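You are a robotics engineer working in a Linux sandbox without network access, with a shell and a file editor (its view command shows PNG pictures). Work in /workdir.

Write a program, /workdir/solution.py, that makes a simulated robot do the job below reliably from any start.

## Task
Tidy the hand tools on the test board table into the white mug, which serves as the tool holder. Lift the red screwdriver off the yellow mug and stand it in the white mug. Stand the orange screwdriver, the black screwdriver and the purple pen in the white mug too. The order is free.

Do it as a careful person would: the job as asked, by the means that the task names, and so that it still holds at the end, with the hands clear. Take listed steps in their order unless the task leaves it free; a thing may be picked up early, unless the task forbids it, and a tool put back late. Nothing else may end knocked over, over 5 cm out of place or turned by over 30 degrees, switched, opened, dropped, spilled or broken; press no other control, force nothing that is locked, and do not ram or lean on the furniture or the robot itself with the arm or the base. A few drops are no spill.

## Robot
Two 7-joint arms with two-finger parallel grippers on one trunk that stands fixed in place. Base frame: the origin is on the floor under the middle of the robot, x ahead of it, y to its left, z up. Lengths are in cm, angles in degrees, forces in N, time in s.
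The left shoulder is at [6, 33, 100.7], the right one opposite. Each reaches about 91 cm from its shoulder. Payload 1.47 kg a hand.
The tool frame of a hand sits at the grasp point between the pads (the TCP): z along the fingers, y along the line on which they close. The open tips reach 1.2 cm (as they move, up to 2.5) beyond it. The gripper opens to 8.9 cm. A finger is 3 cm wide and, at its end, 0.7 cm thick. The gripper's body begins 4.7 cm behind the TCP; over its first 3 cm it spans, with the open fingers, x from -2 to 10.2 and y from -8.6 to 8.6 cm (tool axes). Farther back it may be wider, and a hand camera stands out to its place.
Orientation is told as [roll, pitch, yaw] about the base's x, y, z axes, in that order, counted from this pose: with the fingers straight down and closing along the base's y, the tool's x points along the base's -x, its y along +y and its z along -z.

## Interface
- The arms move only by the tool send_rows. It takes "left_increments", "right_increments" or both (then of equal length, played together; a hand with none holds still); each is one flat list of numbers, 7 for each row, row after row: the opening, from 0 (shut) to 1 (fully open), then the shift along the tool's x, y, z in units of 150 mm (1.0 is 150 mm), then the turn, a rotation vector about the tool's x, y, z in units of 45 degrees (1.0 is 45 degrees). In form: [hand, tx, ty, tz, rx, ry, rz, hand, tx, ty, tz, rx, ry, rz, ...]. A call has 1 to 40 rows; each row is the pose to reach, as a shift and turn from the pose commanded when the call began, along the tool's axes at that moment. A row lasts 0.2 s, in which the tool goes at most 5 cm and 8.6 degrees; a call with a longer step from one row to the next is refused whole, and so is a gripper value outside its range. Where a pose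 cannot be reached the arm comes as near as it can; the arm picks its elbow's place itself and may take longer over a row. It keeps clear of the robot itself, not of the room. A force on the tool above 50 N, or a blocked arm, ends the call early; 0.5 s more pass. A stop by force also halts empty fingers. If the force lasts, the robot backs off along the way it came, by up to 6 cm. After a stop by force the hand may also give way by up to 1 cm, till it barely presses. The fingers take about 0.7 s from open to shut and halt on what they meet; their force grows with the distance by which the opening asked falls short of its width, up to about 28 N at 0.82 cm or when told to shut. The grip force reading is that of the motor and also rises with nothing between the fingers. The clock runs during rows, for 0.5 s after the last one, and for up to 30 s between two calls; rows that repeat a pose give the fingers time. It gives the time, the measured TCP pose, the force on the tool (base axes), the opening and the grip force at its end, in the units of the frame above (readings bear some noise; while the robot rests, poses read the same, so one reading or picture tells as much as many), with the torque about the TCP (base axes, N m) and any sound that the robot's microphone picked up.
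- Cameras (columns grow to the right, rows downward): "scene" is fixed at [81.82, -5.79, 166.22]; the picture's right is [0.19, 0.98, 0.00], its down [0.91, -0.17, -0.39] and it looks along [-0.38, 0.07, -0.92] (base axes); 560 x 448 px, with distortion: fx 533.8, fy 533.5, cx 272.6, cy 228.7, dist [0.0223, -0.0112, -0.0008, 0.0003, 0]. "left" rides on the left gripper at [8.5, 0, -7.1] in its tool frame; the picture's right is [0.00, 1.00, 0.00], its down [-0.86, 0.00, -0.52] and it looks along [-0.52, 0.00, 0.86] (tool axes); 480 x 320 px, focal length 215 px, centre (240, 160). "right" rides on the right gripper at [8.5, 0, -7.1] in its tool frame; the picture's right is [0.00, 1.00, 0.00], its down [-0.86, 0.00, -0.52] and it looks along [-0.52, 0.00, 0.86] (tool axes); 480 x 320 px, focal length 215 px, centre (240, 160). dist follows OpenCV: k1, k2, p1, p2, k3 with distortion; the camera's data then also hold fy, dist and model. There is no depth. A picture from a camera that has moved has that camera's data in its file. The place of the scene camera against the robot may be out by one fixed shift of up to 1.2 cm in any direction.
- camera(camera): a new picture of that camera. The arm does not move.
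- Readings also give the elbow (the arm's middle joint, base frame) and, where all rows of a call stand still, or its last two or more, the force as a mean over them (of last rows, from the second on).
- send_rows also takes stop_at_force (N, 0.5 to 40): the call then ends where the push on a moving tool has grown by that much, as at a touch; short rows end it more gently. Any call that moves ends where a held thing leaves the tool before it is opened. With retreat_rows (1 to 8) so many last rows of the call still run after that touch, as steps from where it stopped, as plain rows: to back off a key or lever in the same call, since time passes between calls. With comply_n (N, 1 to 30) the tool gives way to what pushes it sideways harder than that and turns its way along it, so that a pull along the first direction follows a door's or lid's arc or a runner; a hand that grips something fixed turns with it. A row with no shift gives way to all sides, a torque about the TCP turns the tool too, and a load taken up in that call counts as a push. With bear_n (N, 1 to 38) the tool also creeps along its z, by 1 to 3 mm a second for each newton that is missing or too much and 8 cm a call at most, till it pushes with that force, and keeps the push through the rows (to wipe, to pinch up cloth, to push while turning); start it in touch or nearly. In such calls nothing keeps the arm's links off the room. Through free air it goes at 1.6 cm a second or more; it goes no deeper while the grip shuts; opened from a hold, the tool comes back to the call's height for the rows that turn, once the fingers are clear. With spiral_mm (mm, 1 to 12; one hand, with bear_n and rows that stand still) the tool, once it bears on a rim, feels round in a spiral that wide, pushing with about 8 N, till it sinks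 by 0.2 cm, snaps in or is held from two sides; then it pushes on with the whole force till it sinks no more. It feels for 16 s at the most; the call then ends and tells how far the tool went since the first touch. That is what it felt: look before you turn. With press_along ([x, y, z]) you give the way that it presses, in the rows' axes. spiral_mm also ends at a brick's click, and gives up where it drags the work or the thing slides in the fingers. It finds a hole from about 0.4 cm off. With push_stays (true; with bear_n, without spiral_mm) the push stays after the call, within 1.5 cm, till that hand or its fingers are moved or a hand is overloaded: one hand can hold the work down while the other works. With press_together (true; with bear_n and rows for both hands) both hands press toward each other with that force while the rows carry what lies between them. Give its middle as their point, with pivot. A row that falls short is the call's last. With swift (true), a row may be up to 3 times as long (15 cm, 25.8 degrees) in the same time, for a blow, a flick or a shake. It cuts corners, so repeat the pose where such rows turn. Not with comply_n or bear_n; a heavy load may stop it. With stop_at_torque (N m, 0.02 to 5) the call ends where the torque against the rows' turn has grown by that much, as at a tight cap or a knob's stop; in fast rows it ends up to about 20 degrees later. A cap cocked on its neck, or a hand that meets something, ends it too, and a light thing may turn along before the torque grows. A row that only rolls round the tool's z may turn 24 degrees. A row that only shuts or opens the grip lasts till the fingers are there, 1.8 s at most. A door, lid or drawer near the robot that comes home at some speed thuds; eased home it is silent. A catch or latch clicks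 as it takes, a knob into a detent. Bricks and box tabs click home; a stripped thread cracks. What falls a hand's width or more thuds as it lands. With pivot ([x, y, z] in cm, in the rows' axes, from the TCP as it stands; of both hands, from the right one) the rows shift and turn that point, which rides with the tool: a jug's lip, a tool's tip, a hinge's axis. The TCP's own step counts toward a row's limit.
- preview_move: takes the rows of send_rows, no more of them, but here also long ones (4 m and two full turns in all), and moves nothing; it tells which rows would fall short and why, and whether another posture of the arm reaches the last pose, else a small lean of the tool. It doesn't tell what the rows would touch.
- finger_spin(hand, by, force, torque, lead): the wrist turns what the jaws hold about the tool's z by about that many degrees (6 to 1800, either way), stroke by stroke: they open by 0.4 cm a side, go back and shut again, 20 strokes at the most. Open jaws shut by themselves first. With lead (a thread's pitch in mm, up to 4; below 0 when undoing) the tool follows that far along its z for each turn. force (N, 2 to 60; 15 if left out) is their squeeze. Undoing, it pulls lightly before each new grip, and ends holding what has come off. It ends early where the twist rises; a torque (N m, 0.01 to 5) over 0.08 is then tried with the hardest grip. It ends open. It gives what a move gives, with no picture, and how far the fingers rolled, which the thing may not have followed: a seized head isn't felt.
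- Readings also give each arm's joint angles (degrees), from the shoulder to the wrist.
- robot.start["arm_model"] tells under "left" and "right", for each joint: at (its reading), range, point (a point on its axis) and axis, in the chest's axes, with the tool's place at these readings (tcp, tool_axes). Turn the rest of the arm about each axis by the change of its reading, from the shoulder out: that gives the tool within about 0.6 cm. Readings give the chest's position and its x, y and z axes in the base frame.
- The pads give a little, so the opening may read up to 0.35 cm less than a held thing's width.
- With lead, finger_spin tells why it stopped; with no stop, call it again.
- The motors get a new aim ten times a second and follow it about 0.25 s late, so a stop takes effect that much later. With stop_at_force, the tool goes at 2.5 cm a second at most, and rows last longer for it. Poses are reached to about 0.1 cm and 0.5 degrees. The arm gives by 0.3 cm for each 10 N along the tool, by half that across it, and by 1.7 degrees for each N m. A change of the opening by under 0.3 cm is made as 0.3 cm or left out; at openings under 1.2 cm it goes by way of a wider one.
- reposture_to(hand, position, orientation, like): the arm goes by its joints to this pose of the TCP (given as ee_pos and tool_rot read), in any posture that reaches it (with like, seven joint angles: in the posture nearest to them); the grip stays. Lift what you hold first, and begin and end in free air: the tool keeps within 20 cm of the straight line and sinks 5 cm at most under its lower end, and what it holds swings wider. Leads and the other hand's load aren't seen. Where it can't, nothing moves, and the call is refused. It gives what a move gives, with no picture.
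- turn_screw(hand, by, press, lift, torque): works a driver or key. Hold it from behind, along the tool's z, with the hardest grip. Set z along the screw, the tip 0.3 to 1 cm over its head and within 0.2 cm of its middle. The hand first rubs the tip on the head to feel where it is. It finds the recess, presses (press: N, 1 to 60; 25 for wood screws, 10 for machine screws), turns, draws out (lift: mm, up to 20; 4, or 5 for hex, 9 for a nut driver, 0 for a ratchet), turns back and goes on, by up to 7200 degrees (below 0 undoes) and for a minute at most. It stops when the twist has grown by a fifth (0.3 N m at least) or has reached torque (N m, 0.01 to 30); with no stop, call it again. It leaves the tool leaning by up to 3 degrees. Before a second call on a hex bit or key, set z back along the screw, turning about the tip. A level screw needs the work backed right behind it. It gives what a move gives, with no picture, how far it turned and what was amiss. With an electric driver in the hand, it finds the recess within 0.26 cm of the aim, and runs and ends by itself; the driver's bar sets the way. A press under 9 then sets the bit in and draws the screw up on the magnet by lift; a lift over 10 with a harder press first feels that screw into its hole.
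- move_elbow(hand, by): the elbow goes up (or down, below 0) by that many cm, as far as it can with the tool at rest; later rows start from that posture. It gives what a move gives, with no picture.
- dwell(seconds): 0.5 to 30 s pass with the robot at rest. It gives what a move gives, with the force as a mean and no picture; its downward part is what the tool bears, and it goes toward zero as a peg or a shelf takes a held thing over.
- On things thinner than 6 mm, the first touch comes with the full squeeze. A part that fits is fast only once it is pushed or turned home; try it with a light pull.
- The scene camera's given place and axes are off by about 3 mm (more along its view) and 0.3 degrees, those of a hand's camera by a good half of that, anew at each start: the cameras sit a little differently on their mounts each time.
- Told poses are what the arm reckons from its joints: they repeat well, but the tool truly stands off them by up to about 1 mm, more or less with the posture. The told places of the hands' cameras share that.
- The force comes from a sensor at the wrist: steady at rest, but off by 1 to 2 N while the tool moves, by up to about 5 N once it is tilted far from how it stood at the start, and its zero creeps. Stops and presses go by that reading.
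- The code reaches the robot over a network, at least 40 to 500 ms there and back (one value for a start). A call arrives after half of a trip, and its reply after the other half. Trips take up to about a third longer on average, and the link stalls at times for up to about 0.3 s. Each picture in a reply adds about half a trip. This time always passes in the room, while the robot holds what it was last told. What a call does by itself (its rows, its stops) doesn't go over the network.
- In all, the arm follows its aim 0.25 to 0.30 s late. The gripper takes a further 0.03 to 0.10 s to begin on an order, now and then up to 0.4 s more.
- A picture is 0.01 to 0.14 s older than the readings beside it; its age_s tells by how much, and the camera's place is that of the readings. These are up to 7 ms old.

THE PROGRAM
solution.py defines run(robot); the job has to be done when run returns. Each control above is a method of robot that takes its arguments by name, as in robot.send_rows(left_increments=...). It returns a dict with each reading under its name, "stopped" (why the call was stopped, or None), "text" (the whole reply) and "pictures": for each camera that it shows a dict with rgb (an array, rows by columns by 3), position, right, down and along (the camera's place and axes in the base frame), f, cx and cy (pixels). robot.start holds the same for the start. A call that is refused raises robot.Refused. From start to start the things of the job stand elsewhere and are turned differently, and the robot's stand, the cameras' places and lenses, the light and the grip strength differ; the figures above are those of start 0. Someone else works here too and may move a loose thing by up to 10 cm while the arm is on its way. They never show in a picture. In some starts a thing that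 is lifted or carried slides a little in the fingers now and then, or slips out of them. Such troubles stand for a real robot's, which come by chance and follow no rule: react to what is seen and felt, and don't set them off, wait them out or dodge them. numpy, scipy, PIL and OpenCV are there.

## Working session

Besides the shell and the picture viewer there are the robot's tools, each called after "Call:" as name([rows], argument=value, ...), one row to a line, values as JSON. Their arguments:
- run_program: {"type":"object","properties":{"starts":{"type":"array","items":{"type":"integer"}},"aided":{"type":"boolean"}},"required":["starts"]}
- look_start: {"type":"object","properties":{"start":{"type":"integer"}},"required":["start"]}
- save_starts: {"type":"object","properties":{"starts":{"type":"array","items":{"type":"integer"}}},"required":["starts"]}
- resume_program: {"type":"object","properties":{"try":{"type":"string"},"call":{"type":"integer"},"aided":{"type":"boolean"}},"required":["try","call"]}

Start 0 reads:
time: 0.0
left_ee_pos: [36.32, 14.68, 110.45]
left_tool_rot: [0.0, 0.0, 0.0]
left_ft_force: [0.0, 0.0, 0.0]
left_wrist_torque: [0.0, 0.0, 0.0]
left_grip_width: 8.88
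left_grip_force: 0.1
left_joint angles: [48.5, -24.3, -13.3, 117.3, -5.4, 86.5, -143.3]
left_elbow: [2.0, 39.3, 129.51]
right_ee_pos: [35.71, -16.03, 109.63]
right_tool_rot: [-0.1, 0.0, 0.1]
right_ft_force: [0.0, 0.0, 0.0]
right_wrist_torque: [0.0, 0.0, 0.0]
right_grip_width: 8.88
right_grip_force: 0.0
right_joint angles: [61.2, -29.0, -23.2, 120.3, -11.1, 86.8, -138.8]
right_elbow: [2.99, -42.8, 128.69]
chest position: [0.01, 0.01, 100.72]
chest axes: [[1.0, 0.0, 0.0], [0.0, 1.0, 0.0], [0.0, 0.0, 1.0]]
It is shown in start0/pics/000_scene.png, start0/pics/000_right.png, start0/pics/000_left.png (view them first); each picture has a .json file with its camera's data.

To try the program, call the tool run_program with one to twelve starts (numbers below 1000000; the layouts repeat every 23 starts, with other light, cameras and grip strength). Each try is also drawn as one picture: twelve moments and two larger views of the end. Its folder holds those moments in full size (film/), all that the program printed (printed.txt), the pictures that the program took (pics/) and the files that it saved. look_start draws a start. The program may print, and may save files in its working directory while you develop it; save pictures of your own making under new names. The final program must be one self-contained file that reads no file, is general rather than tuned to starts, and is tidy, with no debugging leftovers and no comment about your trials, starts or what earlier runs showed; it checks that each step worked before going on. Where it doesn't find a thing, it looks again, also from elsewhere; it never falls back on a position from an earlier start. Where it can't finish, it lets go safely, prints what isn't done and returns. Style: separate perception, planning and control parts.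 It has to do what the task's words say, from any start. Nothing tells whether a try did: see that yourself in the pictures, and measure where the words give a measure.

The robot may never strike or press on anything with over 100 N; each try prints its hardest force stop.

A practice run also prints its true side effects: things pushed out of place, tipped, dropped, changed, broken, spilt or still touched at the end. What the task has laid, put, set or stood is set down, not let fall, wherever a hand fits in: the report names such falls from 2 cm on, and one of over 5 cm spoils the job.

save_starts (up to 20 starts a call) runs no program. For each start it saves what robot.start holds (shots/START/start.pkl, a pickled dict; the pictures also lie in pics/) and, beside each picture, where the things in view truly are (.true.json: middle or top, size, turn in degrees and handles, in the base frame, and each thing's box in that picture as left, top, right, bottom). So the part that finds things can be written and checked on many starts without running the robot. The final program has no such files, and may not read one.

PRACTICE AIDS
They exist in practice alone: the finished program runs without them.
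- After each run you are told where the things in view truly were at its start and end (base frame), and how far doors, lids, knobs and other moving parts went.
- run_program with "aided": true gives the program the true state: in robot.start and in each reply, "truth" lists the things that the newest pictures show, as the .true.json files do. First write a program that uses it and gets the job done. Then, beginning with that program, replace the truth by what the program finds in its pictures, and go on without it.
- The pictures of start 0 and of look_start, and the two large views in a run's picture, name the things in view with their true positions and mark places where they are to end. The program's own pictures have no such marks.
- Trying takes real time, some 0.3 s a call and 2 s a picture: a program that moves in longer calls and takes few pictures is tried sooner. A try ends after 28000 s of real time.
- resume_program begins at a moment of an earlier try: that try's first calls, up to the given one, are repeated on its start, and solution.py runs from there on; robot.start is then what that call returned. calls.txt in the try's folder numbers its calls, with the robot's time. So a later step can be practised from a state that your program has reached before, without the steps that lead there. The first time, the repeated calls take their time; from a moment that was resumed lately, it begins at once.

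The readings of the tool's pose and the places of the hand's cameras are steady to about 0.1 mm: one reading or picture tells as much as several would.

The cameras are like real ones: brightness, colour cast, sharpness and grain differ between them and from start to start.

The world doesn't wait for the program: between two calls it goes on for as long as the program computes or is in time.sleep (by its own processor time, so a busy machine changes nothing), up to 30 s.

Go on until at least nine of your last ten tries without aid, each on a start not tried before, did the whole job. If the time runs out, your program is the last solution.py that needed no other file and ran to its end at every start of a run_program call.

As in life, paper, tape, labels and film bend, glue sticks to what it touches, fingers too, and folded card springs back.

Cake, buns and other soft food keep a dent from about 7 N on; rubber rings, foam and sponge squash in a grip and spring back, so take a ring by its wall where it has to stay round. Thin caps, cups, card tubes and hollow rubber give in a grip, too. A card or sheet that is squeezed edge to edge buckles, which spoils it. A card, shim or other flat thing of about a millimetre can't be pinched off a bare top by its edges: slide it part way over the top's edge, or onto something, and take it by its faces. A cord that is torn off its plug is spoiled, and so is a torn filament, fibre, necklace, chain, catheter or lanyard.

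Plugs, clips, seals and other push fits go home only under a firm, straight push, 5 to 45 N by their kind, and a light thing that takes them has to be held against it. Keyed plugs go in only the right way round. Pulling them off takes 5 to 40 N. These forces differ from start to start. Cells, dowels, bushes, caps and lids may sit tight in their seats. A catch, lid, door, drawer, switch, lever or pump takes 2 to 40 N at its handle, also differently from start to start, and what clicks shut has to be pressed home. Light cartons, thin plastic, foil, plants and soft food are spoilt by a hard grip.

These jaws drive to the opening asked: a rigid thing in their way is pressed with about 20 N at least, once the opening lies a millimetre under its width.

```bash
cd /workdir; ls -laR . | head -50; cat start0/pics/*.json; nproc; free -g; python3 -c "import cv2, scipy, numpy; print(cv2.__version__, scipy.__version__, numpy.__version__)"; pip list 2>/dev/null
```

```text
.:
total 16
drwxr-xr-x  4 agent agent 4096 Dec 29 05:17 .
drwxr-xr-x 22 root  root  4096 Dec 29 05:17 ..
drwxr-xr-x  2 agent agent 4096 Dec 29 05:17 pics
drwxr-xr-x  3 agent agent 4096 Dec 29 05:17 start0

./pics:
total 8
drwxr-xr-x 2 agent agent 4096 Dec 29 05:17 .
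drwxr-xr-x 4 agent agent 4096 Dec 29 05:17 ..

./start0:
total 12
drwxr-xr-x 3 agent agent 4096 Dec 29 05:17 .
drwxr-xr-x 4 agent agent 4096 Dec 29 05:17 ..
drwxr-xr-x 2 agent agent 4096 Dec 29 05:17 pics

./start0/pics:
total 948
drwxr-xr-x 2 agent agent   4096 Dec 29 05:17 .
drwxr-xr-x 3 agent agent   4096 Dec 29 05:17 ..
-rw-r--r-- 1 agent agent    193 Jan  1  1970 000_left.json
-rw-r--r-- 1 agent agent 264215 Jan  1  1970 000_left.png
-rw-r--r-- 1 agent agent    194 Jan  1  1970 000_right.json
-rw-r--r-- 1 agent agent 289523 Jan  1  1970 000_right.png
-rw-r--r-- 1 agent agent    271 Jan  1  1970 000_scene.json
-rw-r--r-- 1 agent agent 390119 Jan  1  1970 000_scene.png
{"position": [27.79, 14.7, 117.52], "right": [0.0013, 1.0, -0.0004], "down": [0.8565, -0.0009, 0.5161], "along": [0.5161, -0.001, -0.8565], "f": 215.3, "cx": 240.0, "cy": 160.0, "age_s": 0.065}{"position": [27.17, -16.0, 116.68], "right": [-0.0015, 1.0, -0.0015], "down": [0.8565, 0.002, 0.5161], "along": [0.5161, -0.0006, -0.8565], "f": 215.3, "cx": 240.0, "cy": 160.0, "age_s": 0.085}{"position": [81.82, -5.79, 166.22], "right": [0.189, 0.982, 0.0], "down": [0.9059, -0.1743, -0.386], "along": [-0.3791, 0.0729, -0.9225], "f": 533.8, "cx": 272.6, "cy": 228.7, "fy": 533.5, "dist": [0.0223, -0.0112, -0.0008, 0.0003, 0], "model": "radial", "age_s": 0.072}2
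               total        used        free      shared  buff/cache   available
Mem:               3           0           3           0           0           3
Swap:              0           0           0
4.12.0 1.16.1 2.3.5
```

View /workdir/start0/pics/000_scene.png

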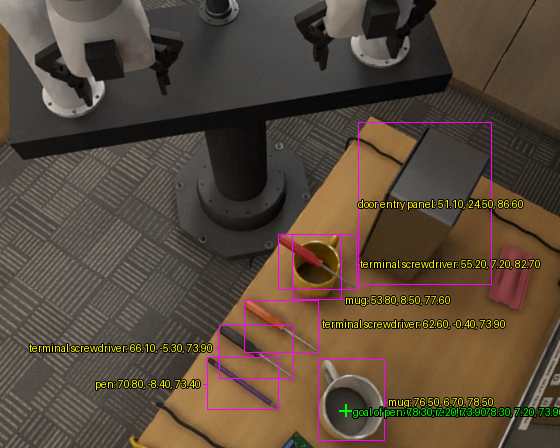

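View /workdir/start0/pics/000_right.png

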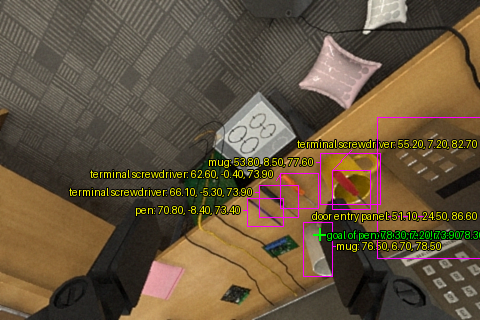

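View /workdir/start0/pics/000_left.png

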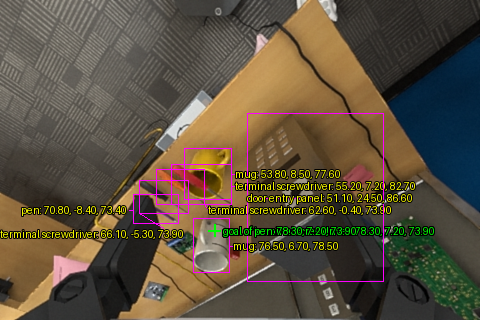

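Call:
save_starts(starts=[0,1,2,3,4,5,6,7,8,9,10,11,12,13,14,15,16,17,18,19])

```text
shots/0: start.pkl, pics/000_scene.true.json, pics/000_right.true.json, pics/000_left.true.json
start 1: the simulator could not run this start; take another
shots/2: start.pkl, pics/000_scene.true.json, pics/000_right.true.json, pics/000_left.true.json
shots/3: start.pkl, pics/000_scene.true.json, pics/000_right.true.json, pics/000_left.true.json
shots/4: start.pkl, pics/000_scene.true.json, pics/000_right.true.json, pics/000_left.true.json
start 5: the simulator could not run this start; take another
shots/6: start.pkl, pics/000_scene.true.json, pics/000_right.true.json, pics/000_left.true.json
start 7: the simulator could not run this start; take another
shots/8: start.pkl, pics/000_scene.true.json, pics/000_right.true.json, pics/000_left.true.json
shots/9: start.pkl, pics/000_scene.true.json, pics/000_right.true.json, pics/000_left.true.json
shots/10: start.pkl, pics/000_scene.true.json, pics/000_right.true.json, pics/000_left.true.json
shots/11: start.pkl, pics/000_scene.true.json, pics/000_right.true.json, pics/000_left.true.json
shots/12: start.pkl, pics/000_scene.true.json, pics/000_right.true.json, pics/000_left.true.json
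shots/13: start.pkl, pics/000_scene.true.json, pics/000_right.true.json, pics/000_left.true.json
shots/14: start.pkl, pics/000_scene.true.json, pics/000_right.true.json, pics/000_left.true.json
shots/15: start.pkl, pics/000_scene.true.json, pics/000_right.true.json, pics/000_left.true.json
shots/16: start.pkl, pics/000_scene.true.json, pics/000_right.true.json, pics/000_left.true.json
shots/17: start.pkl, pics/000_scene.true.json, pics/000_right.true.json, pics/000_left.true.json
shots/18: start.pkl, pics/000_scene.true.json, pics/000_right.true.json, pics/000_left.true.json
shots/19: start.pkl, pics/000_scene.true.json, pics/000_right.true.json, pics/000_left.true.json
```

Call:
save_starts(starts=[20,21,22,23,24,25,26,27,28,29,30,31,32,33,34,35,36,37,38,39])

```text
start 20: the simulator could not run this start; take another
shots/21: start.pkl, pics/000_scene.true.json, pics/000_right.true.json, pics/000_left.true.json
shots/22: start.pkl, pics/000_scene.true.json, pics/000_right.true.json, pics/000_left.true.json
shots/23: start.pkl, pics/000_scene.true.json, pics/000_right.true.json, pics/000_left.true.json
start 24: the simulator could not run this start; take another
shots/25: start.pkl, pics/000_scene.true.json, pics/000_right.true.json, pics/000_left.true.json
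shots/26: start.pkl, pics/000_scene.true.json, pics/000_right.true.json, pics/000_left.true.json
shots/27: start.pkl, pics/000_scene.true.json, pics/000_right.true.json, pics/000_left.true.json
start 28: the simulator could not run this start; take another
shots/29: start.pkl, pics/000_scene.true.json, pics/000_right.true.json, pics/000_left.true.json
start 30: the simulator could not run this start; take another
shots/31: start.pkl, pics/000_scene.true.json, pics/000_right.true.json, pics/000_left.true.json
shots/32: start.pkl, pics/000_scene.true.json, pics/000_right.true.json, pics/000_left.true.json
shots/33: start.pkl, pics/000_scene.true.json, pics/000_right.true.json, pics/000_left.true.json
shots/34: start.pkl, pics/000_scene.true.json, pics/000_right.true.json, pics/000_left.true.json
shots/35: start.pkl, pics/000_scene.true.json, pics/000_right.true.json, pics/000_left.true.json
shots/36: start.pkl, pics/000_scene.true.json, pics/000_right.true.json, pics/000_left.true.json
shots/37: start.pkl, pics/000_scene.true.json, pics/000_right.true.json, pics/000_left.true.json
shots/38: start.pkl, pics/000_scene.true.json, pics/000_right.true.json, pics/000_left.true.json
shots/39: start.pkl, pics/000_scene.true.json, pics/000_right.true.json, pics/000_left.true.json
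```

```bash
cd /workdir; ls shots/0 shots/0/pics; cat shots/0/pics/*.true.json; python3 -c "
import pickle,pprint
d=pickle.load(open('shots/0/start.pkl','rb'))
for k,v in d.items():
    if k=='pictures':
        for c,p in v.items():
            print(c,{a:(b if a!='rgb' else b.shape) for a,b in p.items()})
    else: print(k, v)
"; which gcc g++ cc; python3 --version; python3 -c "import torch"; python3 -c "import sklearn";python3 -c "import matplotlib"; python3 -c "import numba"
```

```text
shots/0:
pics
start.pkl

shots/0/pics:
000_left.json
000_left.png
000_left.true.json
000_right.json
000_right.png
000_right.true.json
000_scene.json
000_scene.png
000_scene.true.json
{"time_s": 0.0, "things": [{"name": "terminal screwdriver", "centre": [55.2, 7.2, 82.7], "size": [15.0, 1.8, 1.8], "yaw": 45.0, "tilt": 6, "foot_top_z": [81.1, 84.4], "box": [171, 164, 231, 204]}, {"name": "mug", "centre": [76.5, 6.7, 78.5], "size": [12.7, 8.8, 11.0], "yaw": -165.0, "tilt": 0, "foot_top_z": [73.0, 84.0], "handles": [[71.1, 5.3, 79.3]], "box": [193, 218, 229, 272]}, {"name": "terminal screwdriver", "centre": [62.6, -0.4, 73.9], "size": [15.0, 1.8, 1.8], "yaw": 45.0, "tilt": 0, "foot_top_z": [73.0, 74.8], "box": [156, 169, 204, 204]}, {"name": "terminal screwdriver", "centre": [66.1, -5.3, 73.9], "size": [15.0, 1.8, 1.8], "yaw": 45.0, "tilt": 0, "foot_top_z": [73.0, 74.8], "box": [139, 180, 188, 213]}, {"name": "pen", "centre": [70.8, -8.4, 73.4], "size": [14.2, 0.8, 0.7], "yaw": 45.0, "tilt": 0, "foot_top_z": [73.0, 73.7], "box": [133, 194, 178, 223]}, {"name": "door entry panel", "centre": [51.1, 24.5, 86.6], "size": [13.6, 10.3, 27.2], "yaw": -43.0, "tilt": 0, "foot_top_z": [73.0, 100.2], "box": [247, 113, 383, 281]}, {"name": "mug", "centre": [53.8, 8.5, 77.6], "size": [11.7, 7.8, 9.2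], "yaw": 135.0, "tilt": 0, "foot_top_z": [73.0, 82.2], "handles": [[50.1, 12.1, 78.2]], "box": [184, 148, 231, 199]}]}{"time_s": 0.0, "things": [{"name": "terminal screwdriver", "centre": [55.2, 7.2, 82.7], "size": [15.0, 1.8, 1.8], "yaw": 45.0, "tilt": 6, "foot_top_z": [81.1, 84.4], "box": [332, 170, 370, 209]}, {"name": "mug", "centre": [76.5, 6.7, 78.5], "size": [12.7, 8.8, 11.0], "yaw": -165.0, "tilt": 0, "foot_top_z": [73.0, 84.0], "handles": [[71.1, 5.3, 79.3]], "box": [303, 222, 332, 276]}, {"name": "terminal screwdriver", "centre": [62.6, -0.4, 73.9], "size": [15.0, 1.8, 1.8], "yaw": 45.0, "tilt": 0, "foot_top_z": [73.0, 74.8], "box": [280, 173, 318, 208]}, {"name": "terminal screwdriver", "centre": [66.1, -5.3, 73.9], "size": [15.0, 1.8, 1.8], "yaw": 45.0, "tilt": 0, "foot_top_z": [73.0, 74.8], "box": [259, 185, 298, 217]}, {"name": "pen", "centre": [70.8, -8.4, 73.4], "size": [14.2, 0.8, 0.7], "yaw": 45.0, "tilt": 0, "foot_top_z": [73.0, 73.7], "box": [247, 198, 283, 226]}, {"name": "door entry panel", "centre": [51.1, 24.5, 86.6], "size": [13.6, 10.3, 27.2], "yaw": -43.0, "tilt": 0, "foot_top_z": [73.0, 100.2], "box": [377, 117, 480, 258]}, {"name": "mug", "centre": [53.8, 8.5, 77.6], "size": [11.7, 7.8, 9.2], "yaw": 135.0, "tilt": 0, "foot_top_z": [73.0, 82.2], "handles": [[50.1, 12.1, 78.2]], "box": [320, 153, 380, 204]}]}{"time_s": 0.0, "things": [{"name": "terminal screwdriver", "centre": [55.2, 7.2, 82.7], "size": [15.0, 1.8, 1.8], "yaw": 45.0, "tilt": 6, "foot_top_z": [81.1, 84.4], "box": [278, 234, 356, 289]}, {"name": "mug", "centre": [76.5, 6.7, 78.5], "size": [12.7, 8.8, 11.0], "yaw": -165.0, "tilt": 0, "foot_top_z": [73.0, 84.0], "handles": [[71.1, 5.3, 79.3]], "box": [318, 359, 384, 440]}, {"name": "terminal screwdriver", "centre": [62.6, -0.4, 73.9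], "size": [15.0, 1.8, 1.8], "yaw": 45.0, "tilt": 0, "foot_top_z": [73.0, 74.8], "box": [244, 300, 318, 352]}, {"name": "terminal screwdriver", "centre": [66.1, -5.3, 73.9], "size": [15.0, 1.8, 1.8], "yaw": 45.0, "tilt": 0, "foot_top_z": [73.0, 74.8], "box": [219, 325, 293, 378]}, {"name": "pen", "centre": [70.8, -8.4, 73.4], "size": [14.2, 0.8, 0.7], "yaw": 45.0, "tilt": 0, "foot_top_z": [73.0, 73.7], "box": [207, 357, 278, 409]}, {"name": "door entry panel", "centre": [51.1, 24.5, 86.6], "size": [13.6, 10.3, 27.2], "yaw": -43.0, "tilt": 0, "foot_top_z": [73.0, 100.2], "box": [358, 122, 491, 284]}, {"name": "mug", "centre": [53.8, 8.5, 77.6], "size": [11.7, 7.8, 9.2], "yaw": 135.0, "tilt": 0, "foot_top_z": [73.0, 82.2], "handles": [[50.1, 12.1, 78.2]], "box": [292, 234, 341, 299]}]}stopped None
text time: 0.0
left_ee_pos: [36.32, 14.68, 110.45]
left_tool_rot: [0.0, 0.0, 0.0]
left_ft_force: [0.0, 0.0, 0.0]
left_wrist_torque: [0.0, 0.0, 0.0]
left_grip_width: 8.88
left_grip_force: 0.1
left_joint angles: [48.5, -24.3, -13.3, 117.3, -5.4, 86.5, -143.3]
left_elbow: [2.0, 39.3, 129.51]
right_ee_pos: [35.71, -16.03, 109.63]
right_tool_rot: [-0.1, 0.0, 0.1]
right_ft_force: [0.0, 0.0, 0.0]
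right_wrist_torque: [0.0, 0.0, 0.0]
right_grip_width: 8.88
right_grip_force: 0.0
right_joint angles: [61.2, -29.0, -23.2, 120.3, -11.1, 86.8, -138.8]
right_elbow: [2.99, -42.8, 128.69]
chest position: [0.01, 0.01, 100.72]
chest axes: [[1.0, 0.0, 0.0], [0.0, 1.0, 0.0], [0.0, 0.0, 1.0]]
time 0.0
left_ee_pos [36.32, 14.68, 110.45]
left_tool_rot [0.0, 0.0, 0.0]
left_ft_force [0.0, 0.0, 0.0]
left_wrist_torque [0.0, 0.0, 0.0]
left_grip_width 8.88
left_grip_force 0.1
left_joint angles [48.5, -24.3, -13.3, 117.3, -5.4, 86.5, -143.3]
left_elbow [2.0, 39.3, 129.51]
right_ee_pos [35.71, -16.03, 109.63]
right_tool_rot [-0.1, 0.0, 0.1]
right_ft_force [0.0, 0.0, 0.0]
right_wrist_torque [0.0, 0.0, 0.0]
right_grip_width 8.88
right_grip_force 0.0
right_joint angles [61.2, -29.0, -23.2, 120.3, -11.1, 86.8, -138.8]
right_elbow [2.99, -42.8, 128.69]
chest position [0.01, 0.01, 100.72]
chest axes [[1.0, 0.0, 0.0], [0.0, 1.0, 0.0], [0.0, 0.0, 1.0]]
scene {'position': array([ 81.82,  -5.79, 166.22]), 'right': array([0.189, 0.982, 0.   ]), 'down': array([ 0.9059, -0.1743, -0.386 ]), 'along': array([-0.3791,  0.0729, -0.9225]), 'f': 533.8, 'cx': 272.6, 'cy': 228.7, 'fy': 533.5, 'dist': array([ 0.0223, -0.0112, -0.0008,  0.0003,  0.    ]), 'model': 'radial', 'age_s': 0.072, 'rgb': (448, 560, 3)}
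right {'position': array([ 27.17, -16.  , 116.68]), 'right': array([-0.0015,  1.    , -0.0015]), 'down': array([0.8565, 0.002 , 0.5161]), 'along': array([ 5.161e-01, -6.000e-04, -8.565e-01]), 'f': 215.3, 'cx': 240.0, 'cy': 160.0, 'age_s': 0.085, 'rgb': (320, 480, 3)}
left {'position': array([ 27.79,  14.7 , 117.52]), 'right': array([ 1.3e-03,  1.0e+00, -4.0e-04]), 'down': array([ 0.8565, -0.0009,  0.5161]), 'along': array([ 0.5161, -0.001 , -0.8565]), 'f': 215.3, 'cx': 240.0, 'cy': 160.0, 'age_s': 0.065, 'rgb': (320, 480, 3)}
arm_model {'left': {'at': [48.51, -24.32, -13.25, 117.26, -5.42, 86.48, -143.31], 'range': [[-175.0, 175.0], [-116.0, 118.0], [-175.0, 175.0], [-3.0, 181.0], [-175.0, 175.0], [-95.0, 178.0], [-175.0, 175.0]], 'point': [[6.0, 33.0, 0.0], [6.0, 33.0, 0.0], [-1.99, 42.04, 26.7], [1.99, 39.35, 28.8], [30.21, 19.21, 34.42], [30.21, 19.21, 34.42], [36.3, 14.66, 24.72]], 'axis': [[0.0, 0.0, -1.0], [0.749, 0.6625, 0.0], [0.2728, -0.3084, -0.9113], [0.5907, 0.8014, -0.0944], [-0.8, 0.5969, 0.061], [0.598, 0.8015, -0.0001], [-0.0002, 0.0003, 1.0]], 'slides': [False, False, False, False, False, False, False], 'tcp': [36.31, 14.66, 9.74], 'tool_axes': [[-1.0, 0.0006, -0.0002], [0.0006, 1.0, -0.0003], [0.0002, -0.0003, -1.0]]}, 'right': {'at': [61.24, -29.01, -23.22, 120.3, -11.11, 86.84, -138.8], 'range': [[-175.0, 175.0], [-116.0, 118.0], [-175.0, 175.0], [-3.0, 181.0], [-175.0, 175.0], [-95.0, 178.0], [-175.0, 175.0]], 'point': [[6.0, -33.0, 0.0], [6.0, -33.0, 0.0], [-0.84, -45.46, 25.62], [3.01, -42.75, 27.96], [30.0, -21.02, 33.62], [30.0, -21.02, 33.62], [35.71, -16.02, 23.91]], 'axis': [[0.0, 0.0, 1.0], [-0.8766, 0.4812, 0.0], [-0.2333, -0.4251, 0.8745], [-0.6397, 0.7445, 0.1912], [0.7501, 0.659, -0.0565], [-0.6601, 0.7512, -0.0013], [-0.0001, -0.0018, -1.0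]], 'slides': [False, False, False, False, False, False, False], 'tcp': [35.71, -16.04, 8.93], 'tool_axes': [[-1.0, -0.0019, 0.0002], [-0.0019, 1.0, -0.0018], [-0.0001, -0.0018, -1.0]]}}
Python 3.13.15which: no gcc in (/usr/local/sbin:/usr/local/bin:/usr/sbin:/usr/bin:/sbin:/bin)
which: no g++ in (/usr/local/sbin:/usr/local/bin:/usr/sbin:/usr/bin:/sbin:/bin)
which: no cc in (/usr/local/sbin:/usr/local/bin:/usr/sbin:/usr/bin:/sbin:/bin)
Traceback (most recent call last):
  File "<string>", line 1, in <module>
    import torch
ModuleNotFoundError: No module named 'torch'
Traceback (most recent call last):
  File "<string>", line 1, in <module>
    import sklearn
ModuleNotFoundError: No module named 'sklearn'
Traceback (most recent call last):
  File "<string>", line 1, in <module>
    import matplotlib
ModuleNotFoundError: No module named 'matplotlib'
Traceback (most recent call last):
  File "<string>", line 1, in <module>
    import numba
ModuleNotFoundError: No module named 'numba'
```

```bash
cd /workdir; mkdir -p dev v; cat > dev/common.py <<'E'
import pickle, json, glob, os, numpy as np, cv2
def load(s):
    return pickle.load(open(f'/workdir/shots/{s}/start.pkl','rb'))
def truth(s):
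    out=[]
    for c in ['scene','left','right']:
        for t in json.load(open(f'/workdir/shots/{s}/pics/000_{c}.true.json'))['things']:
            if not any(t['centre']==o['centre'] for o in out): out.append(t)
    return out
def starts():
    return sorted(int(os.path.basename(p)) for p in glob.glob('/workdir/shots/*'))
def sheet(ims,cols,path,labels=None):
    h=max(i.shape[0] for i in ims); w=max(i.shape[1] for i in ims)
    rows=(len(ims)+cols-1)//cols
    S=np.zeros((rows*h,cols*w,3),np.uint8)
    for k,i in enumerate(ims):
        i=np.ascontiguousarray(i.copy())
        if labels is not None: cv2.putText(i,str(labels[k]),(4,16),0,0.55,(0,255,255),2)
        S[k//cols*h:k//cols*h+i.shape[0],k%cols*w:k%cols*w+i.shape[1]]=i
    cv2.imwrite(path,S[...,::-1])
E
cd dev; python3 -c "
from common import *
ss=starts()
for s in ss:
    d=load(s)
    print(s,'cam',d['pictures']['scene']['position'],d['pictures']['scene']['f'], d['left_ee_pos'],d['right_ee_pos'])
    if s<26:
      for t in sorted(truth(s),key=lambda t:t['name']):
        print('   ',t['name'],t['centre'],t['size'],t['yaw'],t['tilt'],t['foot_top_z'],t.get('handles',''))
s1=[s for s in ss if s<23]
sheet([load(s)['pictures']['scene']['rgb'] for s in s1[:9]],3,'../v/a.png',s1[:9])
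sheet([load(s)['pictures']['scene']['rgb'] for s in s1[9:]],4,'../v/b.png',s1[9:])
"
```

```text
0 cam [ 81.82  -5.79 166.22] 533.8 [36.32, 14.68, 110.45] [35.71, -16.03, 109.63]
    door entry panel [51.1, 24.5, 86.6] [13.6, 10.3, 27.2] -43.0 0 [73.0, 100.2] 
    mug [76.5, 6.7, 78.5] [12.7, 8.8, 11.0] -165.0 0 [73.0, 84.0] [[71.1, 5.3, 79.3]]
    mug [53.8, 8.5, 77.6] [11.7, 7.8, 9.2] 135.0 0 [73.0, 82.2] [[50.1, 12.1, 78.2]]
    pen [70.8, -8.4, 73.4] [14.2, 0.8, 0.7] 45.0 0 [73.0, 73.7] 
    terminal screwdriver [55.2, 7.2, 82.7] [15.0, 1.8, 1.8] 45.0 6 [81.1, 84.4] 
    terminal screwdriver [62.6, -0.4, 73.9] [15.0, 1.8, 1.8] 45.0 0 [73.0, 74.8] 
    terminal screwdriver [66.1, -5.3, 73.9] [15.0, 1.8, 1.8] 45.0 0 [73.0, 74.8] 
2 cam [ 45.65 -12.95 171.24] 607.2 [38.98, -3.83, 106.22] [39.63, -46.15, 112.45]Traceback (most recent call last):
  File "<string>", line 9, in <module>
    print('   ',t['name'],t['centre'],t['size'],t['yaw'],t['tilt'],t['foot_top_z'],t.get('handles',''))
                                      ~^^^^^^^^
KeyError: 'size'
```

View /workdir/v/a.png

```text
The path /workdir/v/a.png does not exist. Please provide a valid path.
```

View /workdir/v/b.png

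```text
The path /workdir/v/b.png does not exist. Please provide a valid path.
```

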